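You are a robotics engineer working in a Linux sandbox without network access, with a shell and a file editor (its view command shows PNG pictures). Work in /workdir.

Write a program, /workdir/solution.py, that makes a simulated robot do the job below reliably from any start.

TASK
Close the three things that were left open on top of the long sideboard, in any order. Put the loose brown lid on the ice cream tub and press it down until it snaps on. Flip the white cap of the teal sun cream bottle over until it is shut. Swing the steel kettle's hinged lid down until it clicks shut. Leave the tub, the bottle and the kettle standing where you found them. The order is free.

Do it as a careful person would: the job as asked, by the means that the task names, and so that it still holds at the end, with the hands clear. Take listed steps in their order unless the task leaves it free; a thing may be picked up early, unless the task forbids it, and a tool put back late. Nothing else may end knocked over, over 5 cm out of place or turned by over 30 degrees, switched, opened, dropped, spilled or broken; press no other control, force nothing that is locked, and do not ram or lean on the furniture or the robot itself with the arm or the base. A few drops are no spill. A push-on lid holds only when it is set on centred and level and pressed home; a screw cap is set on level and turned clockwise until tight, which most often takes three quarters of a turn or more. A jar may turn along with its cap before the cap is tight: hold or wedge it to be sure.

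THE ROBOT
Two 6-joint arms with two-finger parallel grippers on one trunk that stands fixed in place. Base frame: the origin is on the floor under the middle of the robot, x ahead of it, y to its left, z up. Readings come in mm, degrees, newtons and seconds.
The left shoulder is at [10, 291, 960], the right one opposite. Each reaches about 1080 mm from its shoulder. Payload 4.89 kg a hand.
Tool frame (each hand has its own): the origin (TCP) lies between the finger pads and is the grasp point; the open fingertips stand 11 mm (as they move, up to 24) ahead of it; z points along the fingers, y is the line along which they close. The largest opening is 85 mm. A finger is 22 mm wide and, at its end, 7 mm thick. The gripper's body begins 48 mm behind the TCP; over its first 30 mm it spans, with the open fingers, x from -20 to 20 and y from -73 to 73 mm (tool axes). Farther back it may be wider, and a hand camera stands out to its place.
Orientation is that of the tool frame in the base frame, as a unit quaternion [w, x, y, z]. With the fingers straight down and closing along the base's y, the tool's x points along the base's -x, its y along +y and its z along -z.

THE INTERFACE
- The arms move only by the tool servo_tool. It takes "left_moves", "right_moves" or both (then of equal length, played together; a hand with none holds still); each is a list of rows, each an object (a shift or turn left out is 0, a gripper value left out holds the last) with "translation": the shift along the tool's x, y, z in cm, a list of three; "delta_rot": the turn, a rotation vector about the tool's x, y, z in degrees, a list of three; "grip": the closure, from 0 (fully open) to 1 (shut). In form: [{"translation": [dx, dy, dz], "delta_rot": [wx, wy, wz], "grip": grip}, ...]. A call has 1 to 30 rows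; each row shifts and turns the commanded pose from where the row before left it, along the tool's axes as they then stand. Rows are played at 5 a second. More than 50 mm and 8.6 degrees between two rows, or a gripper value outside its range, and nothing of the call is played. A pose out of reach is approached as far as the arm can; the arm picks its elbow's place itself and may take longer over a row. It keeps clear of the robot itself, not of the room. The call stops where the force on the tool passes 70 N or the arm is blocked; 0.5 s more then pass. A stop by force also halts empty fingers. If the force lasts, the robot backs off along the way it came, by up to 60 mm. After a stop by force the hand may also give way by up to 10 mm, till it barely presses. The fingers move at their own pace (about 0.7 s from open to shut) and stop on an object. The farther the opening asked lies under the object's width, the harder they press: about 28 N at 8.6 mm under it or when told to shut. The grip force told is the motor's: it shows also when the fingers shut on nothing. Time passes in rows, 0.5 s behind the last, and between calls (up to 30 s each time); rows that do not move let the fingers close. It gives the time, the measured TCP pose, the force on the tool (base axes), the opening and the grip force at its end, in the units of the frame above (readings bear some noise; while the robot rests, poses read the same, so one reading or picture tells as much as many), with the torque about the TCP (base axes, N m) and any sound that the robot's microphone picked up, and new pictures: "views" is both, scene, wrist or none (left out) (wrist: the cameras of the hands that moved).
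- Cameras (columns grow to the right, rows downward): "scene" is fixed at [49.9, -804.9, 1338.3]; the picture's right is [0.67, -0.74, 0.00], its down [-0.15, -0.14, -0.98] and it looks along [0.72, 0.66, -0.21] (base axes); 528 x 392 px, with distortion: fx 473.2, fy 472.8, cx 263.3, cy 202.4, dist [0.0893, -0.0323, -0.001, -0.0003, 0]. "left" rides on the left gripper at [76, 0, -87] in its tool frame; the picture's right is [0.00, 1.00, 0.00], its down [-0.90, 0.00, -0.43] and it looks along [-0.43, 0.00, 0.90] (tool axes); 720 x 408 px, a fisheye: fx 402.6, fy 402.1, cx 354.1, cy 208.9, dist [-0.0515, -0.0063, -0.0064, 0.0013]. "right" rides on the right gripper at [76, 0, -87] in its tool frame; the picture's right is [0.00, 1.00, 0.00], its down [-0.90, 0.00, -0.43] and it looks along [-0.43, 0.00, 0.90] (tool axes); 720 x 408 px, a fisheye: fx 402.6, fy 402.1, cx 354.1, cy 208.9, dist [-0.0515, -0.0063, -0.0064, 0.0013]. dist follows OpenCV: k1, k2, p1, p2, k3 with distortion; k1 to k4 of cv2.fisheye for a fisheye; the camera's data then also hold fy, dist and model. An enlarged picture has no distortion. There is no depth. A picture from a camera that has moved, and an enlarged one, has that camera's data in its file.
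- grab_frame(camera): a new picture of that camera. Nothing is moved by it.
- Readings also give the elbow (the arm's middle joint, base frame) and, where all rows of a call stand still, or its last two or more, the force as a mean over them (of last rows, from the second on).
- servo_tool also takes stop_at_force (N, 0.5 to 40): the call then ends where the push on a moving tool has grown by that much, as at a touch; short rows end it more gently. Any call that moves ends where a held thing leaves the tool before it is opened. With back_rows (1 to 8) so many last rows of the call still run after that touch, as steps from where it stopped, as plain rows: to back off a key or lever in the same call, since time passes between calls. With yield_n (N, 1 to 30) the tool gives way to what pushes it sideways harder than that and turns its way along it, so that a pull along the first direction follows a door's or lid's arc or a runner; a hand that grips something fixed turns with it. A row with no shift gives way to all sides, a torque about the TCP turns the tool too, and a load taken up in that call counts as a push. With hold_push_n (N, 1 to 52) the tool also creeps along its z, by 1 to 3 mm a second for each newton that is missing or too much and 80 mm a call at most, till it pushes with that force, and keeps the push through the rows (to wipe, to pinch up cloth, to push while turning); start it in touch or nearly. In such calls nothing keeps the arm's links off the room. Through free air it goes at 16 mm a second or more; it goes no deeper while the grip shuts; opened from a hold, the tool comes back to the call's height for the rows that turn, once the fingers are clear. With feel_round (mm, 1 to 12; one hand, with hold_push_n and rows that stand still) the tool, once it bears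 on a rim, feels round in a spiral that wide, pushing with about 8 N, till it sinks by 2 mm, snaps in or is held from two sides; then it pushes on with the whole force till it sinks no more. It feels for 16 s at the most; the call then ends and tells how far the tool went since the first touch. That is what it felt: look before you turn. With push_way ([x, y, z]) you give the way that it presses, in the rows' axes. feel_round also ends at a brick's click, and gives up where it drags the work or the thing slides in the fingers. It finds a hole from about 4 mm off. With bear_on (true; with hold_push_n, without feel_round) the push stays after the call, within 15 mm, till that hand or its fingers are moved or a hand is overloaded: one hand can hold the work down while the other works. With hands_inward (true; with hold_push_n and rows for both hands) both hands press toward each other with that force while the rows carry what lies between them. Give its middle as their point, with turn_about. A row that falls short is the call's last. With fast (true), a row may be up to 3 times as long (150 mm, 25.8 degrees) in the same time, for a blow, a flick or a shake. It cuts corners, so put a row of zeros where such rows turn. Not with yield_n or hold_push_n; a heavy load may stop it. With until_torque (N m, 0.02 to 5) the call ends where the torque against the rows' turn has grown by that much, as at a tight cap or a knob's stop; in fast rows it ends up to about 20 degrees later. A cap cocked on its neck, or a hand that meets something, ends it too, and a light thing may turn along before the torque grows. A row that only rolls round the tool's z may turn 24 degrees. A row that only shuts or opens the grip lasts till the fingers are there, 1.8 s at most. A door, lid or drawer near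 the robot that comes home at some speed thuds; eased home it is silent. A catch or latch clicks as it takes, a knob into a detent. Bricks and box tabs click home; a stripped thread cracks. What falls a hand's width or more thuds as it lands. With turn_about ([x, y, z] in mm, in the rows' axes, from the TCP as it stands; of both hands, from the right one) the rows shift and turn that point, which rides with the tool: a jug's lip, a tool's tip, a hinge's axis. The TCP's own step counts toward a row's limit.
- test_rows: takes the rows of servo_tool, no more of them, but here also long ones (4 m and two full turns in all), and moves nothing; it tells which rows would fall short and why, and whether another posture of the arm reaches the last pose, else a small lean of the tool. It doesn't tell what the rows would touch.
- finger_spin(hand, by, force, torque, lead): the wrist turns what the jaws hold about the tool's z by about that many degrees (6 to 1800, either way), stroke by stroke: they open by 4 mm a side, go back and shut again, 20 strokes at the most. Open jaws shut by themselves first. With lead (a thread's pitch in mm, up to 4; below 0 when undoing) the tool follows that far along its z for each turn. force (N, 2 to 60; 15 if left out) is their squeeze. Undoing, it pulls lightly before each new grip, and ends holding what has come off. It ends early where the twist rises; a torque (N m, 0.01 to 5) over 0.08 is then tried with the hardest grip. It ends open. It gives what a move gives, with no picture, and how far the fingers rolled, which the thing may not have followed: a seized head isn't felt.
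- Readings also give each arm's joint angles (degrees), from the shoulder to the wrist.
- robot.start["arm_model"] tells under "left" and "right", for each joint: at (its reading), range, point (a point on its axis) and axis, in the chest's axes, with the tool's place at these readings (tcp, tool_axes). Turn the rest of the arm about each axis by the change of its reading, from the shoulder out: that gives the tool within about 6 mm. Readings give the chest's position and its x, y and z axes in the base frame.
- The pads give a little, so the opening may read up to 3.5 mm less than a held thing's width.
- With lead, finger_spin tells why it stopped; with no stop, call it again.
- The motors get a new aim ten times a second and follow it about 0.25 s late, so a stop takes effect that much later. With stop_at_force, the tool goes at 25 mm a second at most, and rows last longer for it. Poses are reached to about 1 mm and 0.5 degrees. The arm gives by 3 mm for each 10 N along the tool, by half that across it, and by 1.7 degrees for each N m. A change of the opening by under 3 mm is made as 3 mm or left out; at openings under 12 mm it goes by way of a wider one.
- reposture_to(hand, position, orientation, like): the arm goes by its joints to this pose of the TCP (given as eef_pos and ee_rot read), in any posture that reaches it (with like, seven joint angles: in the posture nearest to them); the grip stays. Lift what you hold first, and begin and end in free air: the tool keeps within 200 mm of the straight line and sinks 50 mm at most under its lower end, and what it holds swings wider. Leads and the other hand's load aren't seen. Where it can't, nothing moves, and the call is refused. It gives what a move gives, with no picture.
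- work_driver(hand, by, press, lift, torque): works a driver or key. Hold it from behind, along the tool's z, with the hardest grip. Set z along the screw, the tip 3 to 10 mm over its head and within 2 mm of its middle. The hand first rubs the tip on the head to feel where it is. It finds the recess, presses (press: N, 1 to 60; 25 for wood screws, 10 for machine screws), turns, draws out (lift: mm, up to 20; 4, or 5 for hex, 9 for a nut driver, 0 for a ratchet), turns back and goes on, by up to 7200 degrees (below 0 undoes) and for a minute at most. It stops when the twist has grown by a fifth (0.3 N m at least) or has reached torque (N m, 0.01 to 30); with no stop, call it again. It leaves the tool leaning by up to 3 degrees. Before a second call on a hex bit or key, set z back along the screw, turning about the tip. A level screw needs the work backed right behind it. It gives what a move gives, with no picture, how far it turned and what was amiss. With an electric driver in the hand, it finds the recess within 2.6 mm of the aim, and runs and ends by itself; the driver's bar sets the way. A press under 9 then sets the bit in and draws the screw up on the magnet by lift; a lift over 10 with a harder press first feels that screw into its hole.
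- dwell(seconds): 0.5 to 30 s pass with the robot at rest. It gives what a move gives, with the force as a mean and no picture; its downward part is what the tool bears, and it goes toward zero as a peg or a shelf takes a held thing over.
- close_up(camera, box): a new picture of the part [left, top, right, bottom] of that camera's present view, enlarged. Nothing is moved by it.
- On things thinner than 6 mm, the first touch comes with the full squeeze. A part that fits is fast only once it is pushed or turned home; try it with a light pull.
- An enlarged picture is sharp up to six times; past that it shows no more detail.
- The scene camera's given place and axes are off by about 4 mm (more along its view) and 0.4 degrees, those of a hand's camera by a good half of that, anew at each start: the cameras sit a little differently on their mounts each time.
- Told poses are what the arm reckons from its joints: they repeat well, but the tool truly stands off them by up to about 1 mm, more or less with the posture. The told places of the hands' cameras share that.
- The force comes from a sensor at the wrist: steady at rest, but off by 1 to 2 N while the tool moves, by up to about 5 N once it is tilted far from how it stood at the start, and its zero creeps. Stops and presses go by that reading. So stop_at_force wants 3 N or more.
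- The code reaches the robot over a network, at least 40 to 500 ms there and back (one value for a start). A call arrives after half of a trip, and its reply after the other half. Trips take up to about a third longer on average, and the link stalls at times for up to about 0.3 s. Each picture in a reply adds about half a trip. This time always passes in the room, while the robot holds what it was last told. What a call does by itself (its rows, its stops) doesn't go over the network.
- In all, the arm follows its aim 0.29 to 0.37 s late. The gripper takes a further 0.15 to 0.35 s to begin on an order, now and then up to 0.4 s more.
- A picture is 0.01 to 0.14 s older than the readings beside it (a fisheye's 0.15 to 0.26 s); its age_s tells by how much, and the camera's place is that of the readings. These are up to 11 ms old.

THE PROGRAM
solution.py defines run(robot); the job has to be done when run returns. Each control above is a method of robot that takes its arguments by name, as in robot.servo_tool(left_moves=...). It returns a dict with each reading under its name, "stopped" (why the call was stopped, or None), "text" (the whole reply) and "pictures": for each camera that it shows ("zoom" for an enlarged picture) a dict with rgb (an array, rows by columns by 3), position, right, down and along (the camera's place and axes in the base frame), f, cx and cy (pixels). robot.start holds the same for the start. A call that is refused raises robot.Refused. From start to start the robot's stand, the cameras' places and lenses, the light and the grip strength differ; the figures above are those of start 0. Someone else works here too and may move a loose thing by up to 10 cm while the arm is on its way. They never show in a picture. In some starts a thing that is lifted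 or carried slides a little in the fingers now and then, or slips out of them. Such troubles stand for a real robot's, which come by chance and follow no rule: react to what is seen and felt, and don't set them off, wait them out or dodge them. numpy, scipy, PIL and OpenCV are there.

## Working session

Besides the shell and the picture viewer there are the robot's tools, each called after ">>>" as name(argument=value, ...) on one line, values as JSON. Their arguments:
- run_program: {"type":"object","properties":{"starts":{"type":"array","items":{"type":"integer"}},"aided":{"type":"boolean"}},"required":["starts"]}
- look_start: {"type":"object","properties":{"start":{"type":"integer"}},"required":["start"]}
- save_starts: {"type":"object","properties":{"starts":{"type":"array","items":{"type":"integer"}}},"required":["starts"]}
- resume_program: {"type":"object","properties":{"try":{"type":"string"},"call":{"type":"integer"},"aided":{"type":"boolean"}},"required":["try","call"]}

Start 0 reads:
clock: 0.0
left_eef_pos: [458.3, 121.4, 1199.6]
left_ee_rot: [0.0, 0.001, 1.0, 0.0]
left_force: [0.0, 0.0, 0.0]
left_torque: [0.0, 0.0, 0.0]
left_opening: 85.1
left_gripper_force: 0.0
left_joint angles: [21.2, -1.1, 0.0, 82.8, 81.7, 90.0, 21.2]
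left_elbow: [50.1, 416.8, 1384.8]
right_eef_pos: [387.1, -273.8, 1302.8]
right_ee_rot: [0.0, 0.0, 1.0, 0.001]
right_force: [0.0, 0.0, 0.0]
right_torque: [0.0, 0.0, 0.0]
right_opening: 85.1
right_gripper_force: 0.1
right_joint angles: [2.1, -16.1, 0.0, 79.3, 63.2, 89.9, 2.1]
right_elbow: [-58.0, -417.0, 1368.0]
chest position: [0.0, -0.0, 960.0]
chest axes: [[1.0, 0.0, 0.0], [0.0, 1.0, 0.0], [0.0, 0.0, 1.0]]
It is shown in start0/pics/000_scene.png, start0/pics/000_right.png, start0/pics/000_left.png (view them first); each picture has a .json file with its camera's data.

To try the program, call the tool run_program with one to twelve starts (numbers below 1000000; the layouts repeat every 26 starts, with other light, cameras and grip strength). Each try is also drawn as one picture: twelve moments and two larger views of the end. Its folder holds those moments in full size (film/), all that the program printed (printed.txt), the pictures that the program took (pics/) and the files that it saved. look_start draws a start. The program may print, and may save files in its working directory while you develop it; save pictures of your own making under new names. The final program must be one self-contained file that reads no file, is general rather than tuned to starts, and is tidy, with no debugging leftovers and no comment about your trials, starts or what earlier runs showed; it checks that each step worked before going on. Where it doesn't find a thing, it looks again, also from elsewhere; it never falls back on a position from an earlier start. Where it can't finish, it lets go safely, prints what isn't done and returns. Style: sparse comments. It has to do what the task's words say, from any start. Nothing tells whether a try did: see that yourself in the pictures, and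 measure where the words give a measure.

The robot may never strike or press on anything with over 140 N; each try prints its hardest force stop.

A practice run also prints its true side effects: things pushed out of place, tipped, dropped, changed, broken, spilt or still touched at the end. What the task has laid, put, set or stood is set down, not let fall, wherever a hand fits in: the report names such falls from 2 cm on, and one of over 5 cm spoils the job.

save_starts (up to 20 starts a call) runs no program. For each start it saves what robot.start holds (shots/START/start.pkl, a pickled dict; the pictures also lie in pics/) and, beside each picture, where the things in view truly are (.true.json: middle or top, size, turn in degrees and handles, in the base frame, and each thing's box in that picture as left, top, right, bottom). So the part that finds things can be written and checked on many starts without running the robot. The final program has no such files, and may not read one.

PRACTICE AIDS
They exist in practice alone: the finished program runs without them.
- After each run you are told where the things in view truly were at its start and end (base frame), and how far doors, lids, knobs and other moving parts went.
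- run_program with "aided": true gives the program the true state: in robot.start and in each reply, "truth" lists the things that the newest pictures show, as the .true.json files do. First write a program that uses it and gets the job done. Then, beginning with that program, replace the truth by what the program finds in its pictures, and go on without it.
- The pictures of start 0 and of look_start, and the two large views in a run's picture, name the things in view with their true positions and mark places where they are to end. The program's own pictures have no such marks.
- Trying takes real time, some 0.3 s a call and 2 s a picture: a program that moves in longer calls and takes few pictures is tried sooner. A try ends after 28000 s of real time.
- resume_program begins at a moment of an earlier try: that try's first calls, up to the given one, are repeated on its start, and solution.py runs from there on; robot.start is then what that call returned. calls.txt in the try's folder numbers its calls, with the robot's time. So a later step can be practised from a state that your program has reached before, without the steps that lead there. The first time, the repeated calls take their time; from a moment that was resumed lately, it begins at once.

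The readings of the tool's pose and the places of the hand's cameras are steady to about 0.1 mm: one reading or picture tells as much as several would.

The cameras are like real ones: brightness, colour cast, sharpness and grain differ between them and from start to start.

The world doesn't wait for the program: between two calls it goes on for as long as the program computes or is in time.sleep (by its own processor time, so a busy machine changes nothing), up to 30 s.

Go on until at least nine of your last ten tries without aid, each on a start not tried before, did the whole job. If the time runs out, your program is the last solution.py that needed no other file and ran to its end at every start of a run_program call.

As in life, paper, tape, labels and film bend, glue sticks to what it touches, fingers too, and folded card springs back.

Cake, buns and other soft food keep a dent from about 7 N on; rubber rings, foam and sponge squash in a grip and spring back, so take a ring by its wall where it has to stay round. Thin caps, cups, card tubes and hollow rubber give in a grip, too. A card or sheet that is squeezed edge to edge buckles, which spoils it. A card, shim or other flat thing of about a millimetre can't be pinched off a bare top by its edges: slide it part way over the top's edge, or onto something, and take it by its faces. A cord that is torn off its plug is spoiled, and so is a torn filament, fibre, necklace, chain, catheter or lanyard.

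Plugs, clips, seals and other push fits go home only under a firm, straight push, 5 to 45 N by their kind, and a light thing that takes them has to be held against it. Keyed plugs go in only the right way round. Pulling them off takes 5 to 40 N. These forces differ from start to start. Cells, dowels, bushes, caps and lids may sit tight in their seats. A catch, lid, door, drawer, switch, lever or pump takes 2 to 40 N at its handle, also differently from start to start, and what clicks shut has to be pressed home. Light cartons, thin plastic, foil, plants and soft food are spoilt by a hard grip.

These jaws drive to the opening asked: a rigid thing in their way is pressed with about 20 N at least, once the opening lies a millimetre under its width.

```bash
cd /workdir; ls -laR . | head -50; cat start0/pics/*.json; nproc; python3 -c "import cv2, numpy, scipy; print(cv2.__version__, numpy.__version__, scipy.__version__)"; pip list 2>/dev/null
```

```text
.:
total 16
drwxr-xr-x  4 agent agent 4096 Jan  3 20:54 .
drwxr-xr-x 22 root  root  4096 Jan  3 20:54 ..
drwxr-xr-x  2 agent agent 4096 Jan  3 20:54 pics
drwxr-xr-x  3 agent agent 4096 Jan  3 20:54 start0

./pics:
total 8
drwxr-xr-x 2 agent agent 4096 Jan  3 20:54 .
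drwxr-xr-x 4 agent agent 4096 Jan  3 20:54 ..

./start0:
total 12
drwxr-xr-x 3 agent agent 4096 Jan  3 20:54 .
drwxr-xr-x 4 agent agent 4096 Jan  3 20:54 ..
drwxr-xr-x 2 agent agent 4096 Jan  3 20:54 pics

./start0/pics:
total 988
drwxr-xr-x 2 agent agent   4096 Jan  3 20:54 .
drwxr-xr-x 3 agent agent   4096 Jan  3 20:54 ..
-rw-r--r-- 1 agent agent    272 Jan  1  1970 000_left.json
-rw-r--r-- 1 agent agent 350443 Jan  1  1970 000_left.png
-rw-r--r-- 1 agent agent    274 Jan  1  1970 000_right.json
-rw-r--r-- 1 agent agent 376250 Jan  1  1970 000_right.png
-rw-r--r-- 1 agent agent    273 Jan  1  1970 000_scene.json
-rw-r--r-- 1 agent agent 260152 Jan  1  1970 000_scene.png
{"position": [383.0, 121.4, 1286.9], "right": [0.0015, 1.0, -0.0015], "down": [0.9025, -0.0006, 0.4308], "along": [0.4308, -0.002, -0.9025], "f": 402.6, "cx": 354.1, "cy": 208.9, "fy": 402.1, "dist": [-0.0515, -0.0063, -0.0064, 0.0013], "model": "fisheye", "age_s": 0.199}{"position": [311.2, -273.0, 1391.1], "right": [0.0007, 1.0, -0.0003], "down": [0.9027, -0.0004, 0.4302], "along": [0.4302, -0.0006, -0.9027], "f": 402.6, "cx": 354.1, "cy": 208.9, "fy": 402.1, "dist": [-0.0515, -0.0063, -0.0064, 0.0013], "model": "fisheye", "age_s": 0.158}{"position": [49.9, -804.9, 1338.3], "right": [0.673, -0.7396, 0.0], "down": [-0.1548, -0.1409, -0.9779], "along": [0.7232, 0.6581, -0.2093], "f": 473.2, "cx": 263.3, "cy": 202.4, "fy": 472.8, "dist": [0.0893, -0.0323, -0.001, -0.0003, 0], "model": "radial", "age_s": 0.05}2
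4.12.0 2.3.5 1.16.1
```

View /workdir/start0/pics/000_scene.png

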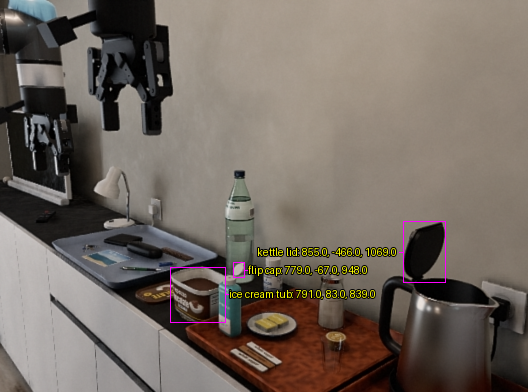

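View /workdir/start0/pics/000_right.png

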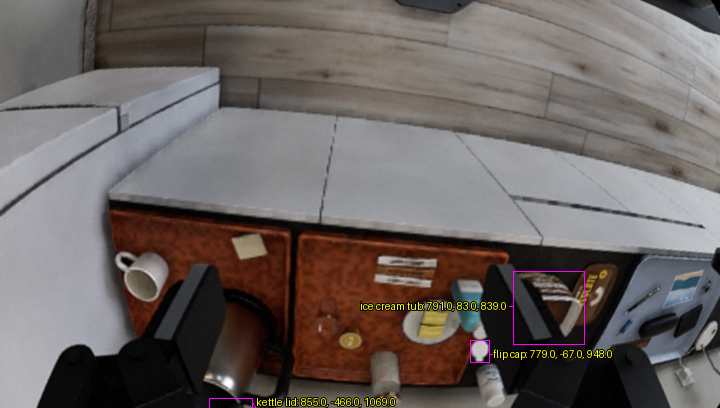

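View /workdir/start0/pics/000_left.png

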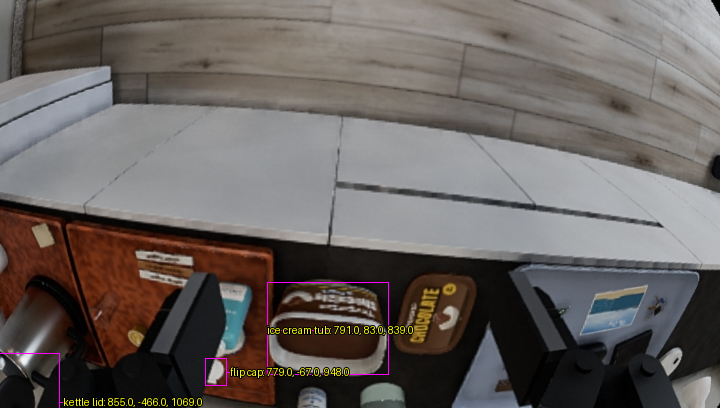

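>>> save_starts(starts=[0,1,2,3,4,5,6,7,8,9,10,11,12,13,14,15,16,17,18,19])

```text
shots/0: start.pkl, pics/000_scene.true.json, pics/000_right.true.json, pics/000_left.true.json
shots/1: start.pkl, pics/000_scene.true.json, pics/000_right.true.json, pics/000_left.true.json
shots/2: start.pkl, pics/000_scene.true.json, pics/000_right.true.json, pics/000_left.true.json
shots/3: start.pkl, pics/000_scene.true.json, pics/000_right.true.json, pics/000_left.true.json
shots/4: start.pkl, pics/000_scene.true.json, pics/000_right.true.json, pics/000_left.true.json
shots/5: start.pkl, pics/000_scene.true.json, pics/000_right.true.json, pics/000_left.true.json
shots/6: start.pkl, pics/000_scene.true.json, pics/000_right.true.json, pics/000_left.true.json
shots/7: start.pkl, pics/000_scene.true.json, pics/000_right.true.json, pics/000_left.true.json
shots/8: start.pkl, pics/000_scene.true.json, pics/000_right.true.json, pics/000_left.true.json
shots/9: start.pkl, pics/000_scene.true.json, pics/000_right.true.json, pics/000_left.true.json
shots/10: start.pkl, pics/000_scene.true.json, pics/000_right.true.json, pics/000_left.true.json
shots/11: start.pkl, pics/000_scene.true.json, pics/000_right.true.json, pics/000_left.true.json
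shots/12: start.pkl, pics/000_scene.true.json, pics/000_right.true.json, pics/000_left.true.json
shots/13: start.pkl, pics/000_scene.true.json, pics/000_right.true.json, pics/000_left.true.json
shots/14: start.pkl, pics/000_scene.true.json, pics/000_right.true.json, pics/000_left.true.json
shots/15: start.pkl, pics/000_scene.true.json, pics/000_right.true.json, pics/000_left.true.json
shots/16: start.pkl, pics/000_scene.true.json, pics/000_right.true.json, pics/000_left.true.json
shots/17: start.pkl, pics/000_scene.true.json, pics/000_right.true.json, pics/000_left.true.json
shots/18: start.pkl, pics/000_scene.true.json, pics/000_right.true.json, pics/000_left.true.json
shots/19: start.pkl, pics/000_scene.true.json, pics/000_right.true.json, pics/000_left.true.json
```

>>> save_starts(starts=[20,21,22,23,24,25])

```text
shots/20: start.pkl, pics/000_scene.true.json, pics/000_right.true.json, pics/000_left.true.json
shots/21: start.pkl, pics/000_scene.true.json, pics/000_right.true.json, pics/000_left.true.json
shots/22: start.pkl, pics/000_scene.true.json, pics/000_right.true.json, pics/000_left.true.json
shots/23: start.pkl, pics/000_scene.true.json, pics/000_right.true.json, pics/000_left.true.json
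shots/24: start.pkl, pics/000_scene.true.json, pics/000_right.true.json, pics/000_left.true.json
shots/25: start.pkl, pics/000_scene.true.json, pics/000_right.true.json, pics/000_left.true.json
```

```bash
cd /workdir; ls shots/0 shots/0/pics; cat shots/0/pics/*.true.json; python3 -c "
import pickle,pprint
d=pickle.load(open('shots/0/start.pkl','rb'))
for k,v in d.items():
    if k=='pictures':
        for c,p in v.items(): print(c,{a:(b if a!='rgb' else b.shape) for a,b in p.items()})
    else: print(k,':',v)
"
```

```text
shots/0:
pics
start.pkl

shots/0/pics:
000_left.json
000_left.png
000_left.true.json
000_right.json
000_right.png
000_right.true.json
000_scene.json
000_scene.png
000_scene.true.json
{"time_s": 0.0, "things": [{"name": "ice cream tub", "centre": [791.0, 83.0, 839.0], "size": [163.0, 112.0, 89.0], "yaw": -97.0, "tilt": 0, "foot_top_z": [795.0, 884.0], "box": [267, 282, 388, 374]}, {"name": "flip cap", "centre": [779.0, -67.0, 948.0], "handles": [[790.0, -68.0, 960.0]], "moves": "turns", "axis": [0.12, 0.99, 0.0], "pivot": [768.0, -66.0, 937.0], "now": 130.0, "shut_open": [0.0, 130.0], "box": [205, 358, 226, 385]}, {"name": "kettle lid", "centre": [855.0, -466.0, 1069.0], "handles": [[859.0, -445.0, 1089.0]], "moves": "turns", "axis": [-0.99, 0.12, 0.0], "pivot": [857.0, -458.0, 1012.0], "now": 81.8, "shut_open": [0.0, 82.0], "box": [-20, 353, 59, 456]}]}{"time_s": 0.0, "things": [{"name": "ice cream tub", "centre": [791.0, 83.0, 839.0], "size": [163.0, 112.0, 89.0], "yaw": -97.0, "tilt": 0, "foot_top_z": [795.0, 884.0], "box": [513, 271, 584, 344]}, {"name": "flip cap", "centre": [779.0, -67.0, 948.0], "handles": [[790.0, -68.0, 960.0]], "moves": "turns", "axis": [0.12, 0.99, 0.0], "pivot": [768.0, -66.0, 937.0], "now": 130.0, "shut_open": [0.0, 130.0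], "box": [470, 340, 489, 362]}, {"name": "kettle lid", "centre": [855.0, -466.0, 1069.0], "handles": [[859.0, -445.0, 1089.0]], "moves": "turns", "axis": [-0.99, 0.12, 0.0], "pivot": [857.0, -458.0, 1012.0], "now": 81.8, "shut_open": [0.0, 82.0], "box": [209, 398, 252, 460]}]}{"time_s": 0.0, "things": [{"name": "ice cream tub", "centre": [791.0, 83.0, 839.0], "size": [163.0, 112.0, 89.0], "yaw": -97.0, "tilt": 0, "foot_top_z": [795.0, 884.0], "box": [170, 267, 225, 322]}, {"name": "flip cap", "centre": [779.0, -67.0, 948.0], "handles": [[790.0, -68.0, 960.0]], "moves": "turns", "axis": [0.12, 0.99, 0.0], "pivot": [768.0, -66.0, 937.0], "now": 130.0, "shut_open": [0.0, 130.0], "box": [233, 262, 244, 277]}, {"name": "kettle lid", "centre": [855.0, -466.0, 1069.0], "handles": [[859.0, -445.0, 1089.0]], "moves": "turns", "axis": [-0.99, 0.12, 0.0], "pivot": [857.0, -458.0, 1012.0], "now": 81.8, "shut_open": [0.0, 82.0], "box": [403, 221, 445, 282]}]}stopped : None
text : clock: 0.0
left_eef_pos: [458.3, 121.4, 1199.6]
left_ee_rot: [0.0, 0.001, 1.0, 0.0]
left_force: [0.0, 0.0, 0.0]
left_torque: [0.0, 0.0, 0.0]
left_opening: 85.1
left_gripper_force: 0.0
left_joint angles: [21.2, -1.1, 0.0, 82.8, 81.7, 90.0, 21.2]
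left_elbow: [50.1, 416.8, 1384.8]
right_eef_pos: [387.1, -273.8, 1302.8]
right_ee_rot: [0.0, 0.0, 1.0, 0.001]
right_force: [0.0, 0.0, 0.0]
right_torque: [0.0, 0.0, 0.0]
right_opening: 85.1
right_gripper_force: 0.1
right_joint angles: [2.1, -16.1, 0.0, 79.3, 63.2, 89.9, 2.1]
right_elbow: [-58.0, -417.0, 1368.0]
chest position: [0.0, -0.0, 960.0]
chest axes: [[1.0, 0.0, 0.0], [0.0, 1.0, 0.0], [0.0, 0.0, 1.0]]
clock : 0.0
left_eef_pos : [458.3, 121.4, 1199.6]
left_ee_rot : [0.0, 0.001, 1.0, 0.0]
left_force : [0.0, 0.0, 0.0]
left_torque : [0.0, 0.0, 0.0]
left_opening : 85.1
left_gripper_force : 0.0
left_joint angles : [21.2, -1.1, 0.0, 82.8, 81.7, 90.0, 21.2]
left_elbow : [50.1, 416.8, 1384.8]
right_eef_pos : [387.1, -273.8, 1302.8]
right_ee_rot : [0.0, 0.0, 1.0, 0.001]
right_force : [0.0, 0.0, 0.0]
right_torque : [0.0, 0.0, 0.0]
right_opening : 85.1
right_gripper_force : 0.1
right_joint angles : [2.1, -16.1, 0.0, 79.3, 63.2, 89.9, 2.1]
right_elbow : [-58.0, -417.0, 1368.0]
chest position : [0.0, -0.0, 960.0]
chest axes : [[1.0, 0.0, 0.0], [0.0, 1.0, 0.0], [0.0, 0.0, 1.0]]
scene {'position': array([  49.9, -804.9, 1338.3]), 'right': array([ 0.673 , -0.7396,  0.    ]), 'down': array([-0.1548, -0.1409, -0.9779]), 'along': array([ 0.7232,  0.6581, -0.2093]), 'f': 473.2, 'cx': 263.3, 'cy': 202.4, 'fy': 472.8, 'dist': array([ 0.0893, -0.0323, -0.001 , -0.0003,  0.    ]), 'model': 'radial', 'age_s': 0.05, 'rgb': (392, 528, 3)}
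right {'position': array([ 311.2, -273. , 1391.1]), 'right': array([ 7.e-04,  1.e+00, -3.e-04]), 'down': array([ 9.027e-01, -4.000e-04,  4.302e-01]), 'along': array([ 4.302e-01, -6.000e-04, -9.027e-01]), 'f': 402.6, 'cx': 354.1, 'cy': 208.9, 'fy': 402.1, 'dist': array([-0.0515, -0.0063, -0.0064,  0.0013]), 'model': 'fisheye', 'age_s': 0.158, 'rgb': (408, 720, 3)}
left {'position': array([ 383. ,  121.4, 1286.9]), 'right': array([ 0.0015,  1.    , -0.0015]), 'down': array([ 9.025e-01, -6.000e-04,  4.308e-01]), 'along': array([ 0.4308, -0.002 , -0.9025]), 'f': 402.6, 'cx': 354.1, 'cy': 208.9, 'fy': 402.1, 'dist': array([-0.0515, -0.0063, -0.0064,  0.0013]), 'model': 'fisheye', 'age_s': 0.199, 'rgb': (408, 720, 3)}
arm_model : {'left': {'at': [21.25, -1.14, 0.0, 82.83, 81.67, 90.02, 21.18], 'range': [[-170.0, 170.0], [-95.0, 112.0], [0.0, 0.0], [2.0, 164.0], [-66.0, 273.0], [-170.0, 170.0], [-175.0, 175.0]], 'point': [[60.0, 420.0, 0.0], [10.0, 291.4, 0.0], [10.0, 291.4, 0.0], [49.6, 416.5, 424.9], [411.1, 276.0, 481.6], [365.1, 157.6, 481.6], [458.3, 121.4, 381.5]], 'axis': [[0.0, 0.0, -1.0], [0.3624, 0.932, 0.0], [0.0, 0.0, 0.0], [0.3624, 0.932, 0.0], [-0.3624, -0.932, 0.0], [0.932, -0.3624, -0.0004], [0.0003, -0.0004, 1.0]], 'slides': [False, False, False, False, False, False, False], 'tcp': [458.3, 121.5, 239.5], 'tool_axes': [[-1.0, 0.0012, 0.0003], [0.0012, 1.0, 0.0004], [-0.0003, 0.0004, -1.0]]}, 'right': {'at': [2.08, -16.06, 0.0, 79.32, 63.23, 89.93, 2.1], 'range': [[-170.0, 170.0], [-95.0, 112.0], [0.0, 0.0], [2.0, 164.0], [-66.0, 273.0], [-170.0, 170.0], [-175.0, 175.0]], 'point': [[60.0, -420.0, 0.0], [55.0, -282.1, 0.0], [55.0, -282.1, 0.0], [-57.7, -417.3, 408.4], [292.1, -404.6, 584.8], [287.5, -277.7, 584.8], [387.4, -273.9, 484.7]], 'axis': [[0.0, 0.0, 1.0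], [-0.0363, 0.9993, 0.0], [0.0, 0.0, 0.0], [-0.0363, 0.9993, 0.0], [0.0363, -0.9993, 0.0], [-0.9993, -0.0363, 0.0005], [-0.0005, 0.0013, -1.0]], 'slides': [False, False, False, False, False, False, False], 'tcp': [387.3, -273.7, 342.7], 'tool_axes': [[-1.0, 0.0003, 0.0005], [0.0003, 1.0, 0.0013], [-0.0005, 0.0013, -1.0]]}}
```

```bash
cd /workdir; mkdir -p v; cat > mont.py <<'E'
import cv2,numpy as np,pickle,sys
def mont(ims,cols,fn,labels=None):
    h=max(i.shape[0] for i in ims);w=max(i.shape[1] for i in ims)
    rows=(len(ims)+cols-1)//cols
    M=np.zeros((rows*h,cols*w,3),np.uint8)
    for k,i in enumerate(ims):
        i=np.ascontiguousarray(i).copy()
        if labels: cv2.putText(i,str(labels[k]),(4,16),0,0.55,(255,255,0),2)
        M[k//cols*h:k//cols*h+i.shape[0],k%cols*w:k%cols*w+i.shape[1]]=i
    cv2.imwrite(fn,M[...,::-1])
E
python3 -c "
from mont import *
for a in range(0,26,9):
    s=list(range(a,min(26,a+9)))
    mont([pickle.load(open(f'shots/{i}/start.pkl','rb'))['pictures']['scene']['rgb'] for i in s],3,f'v/sc{a}.png',s)
"
```

```text
(no output)
```

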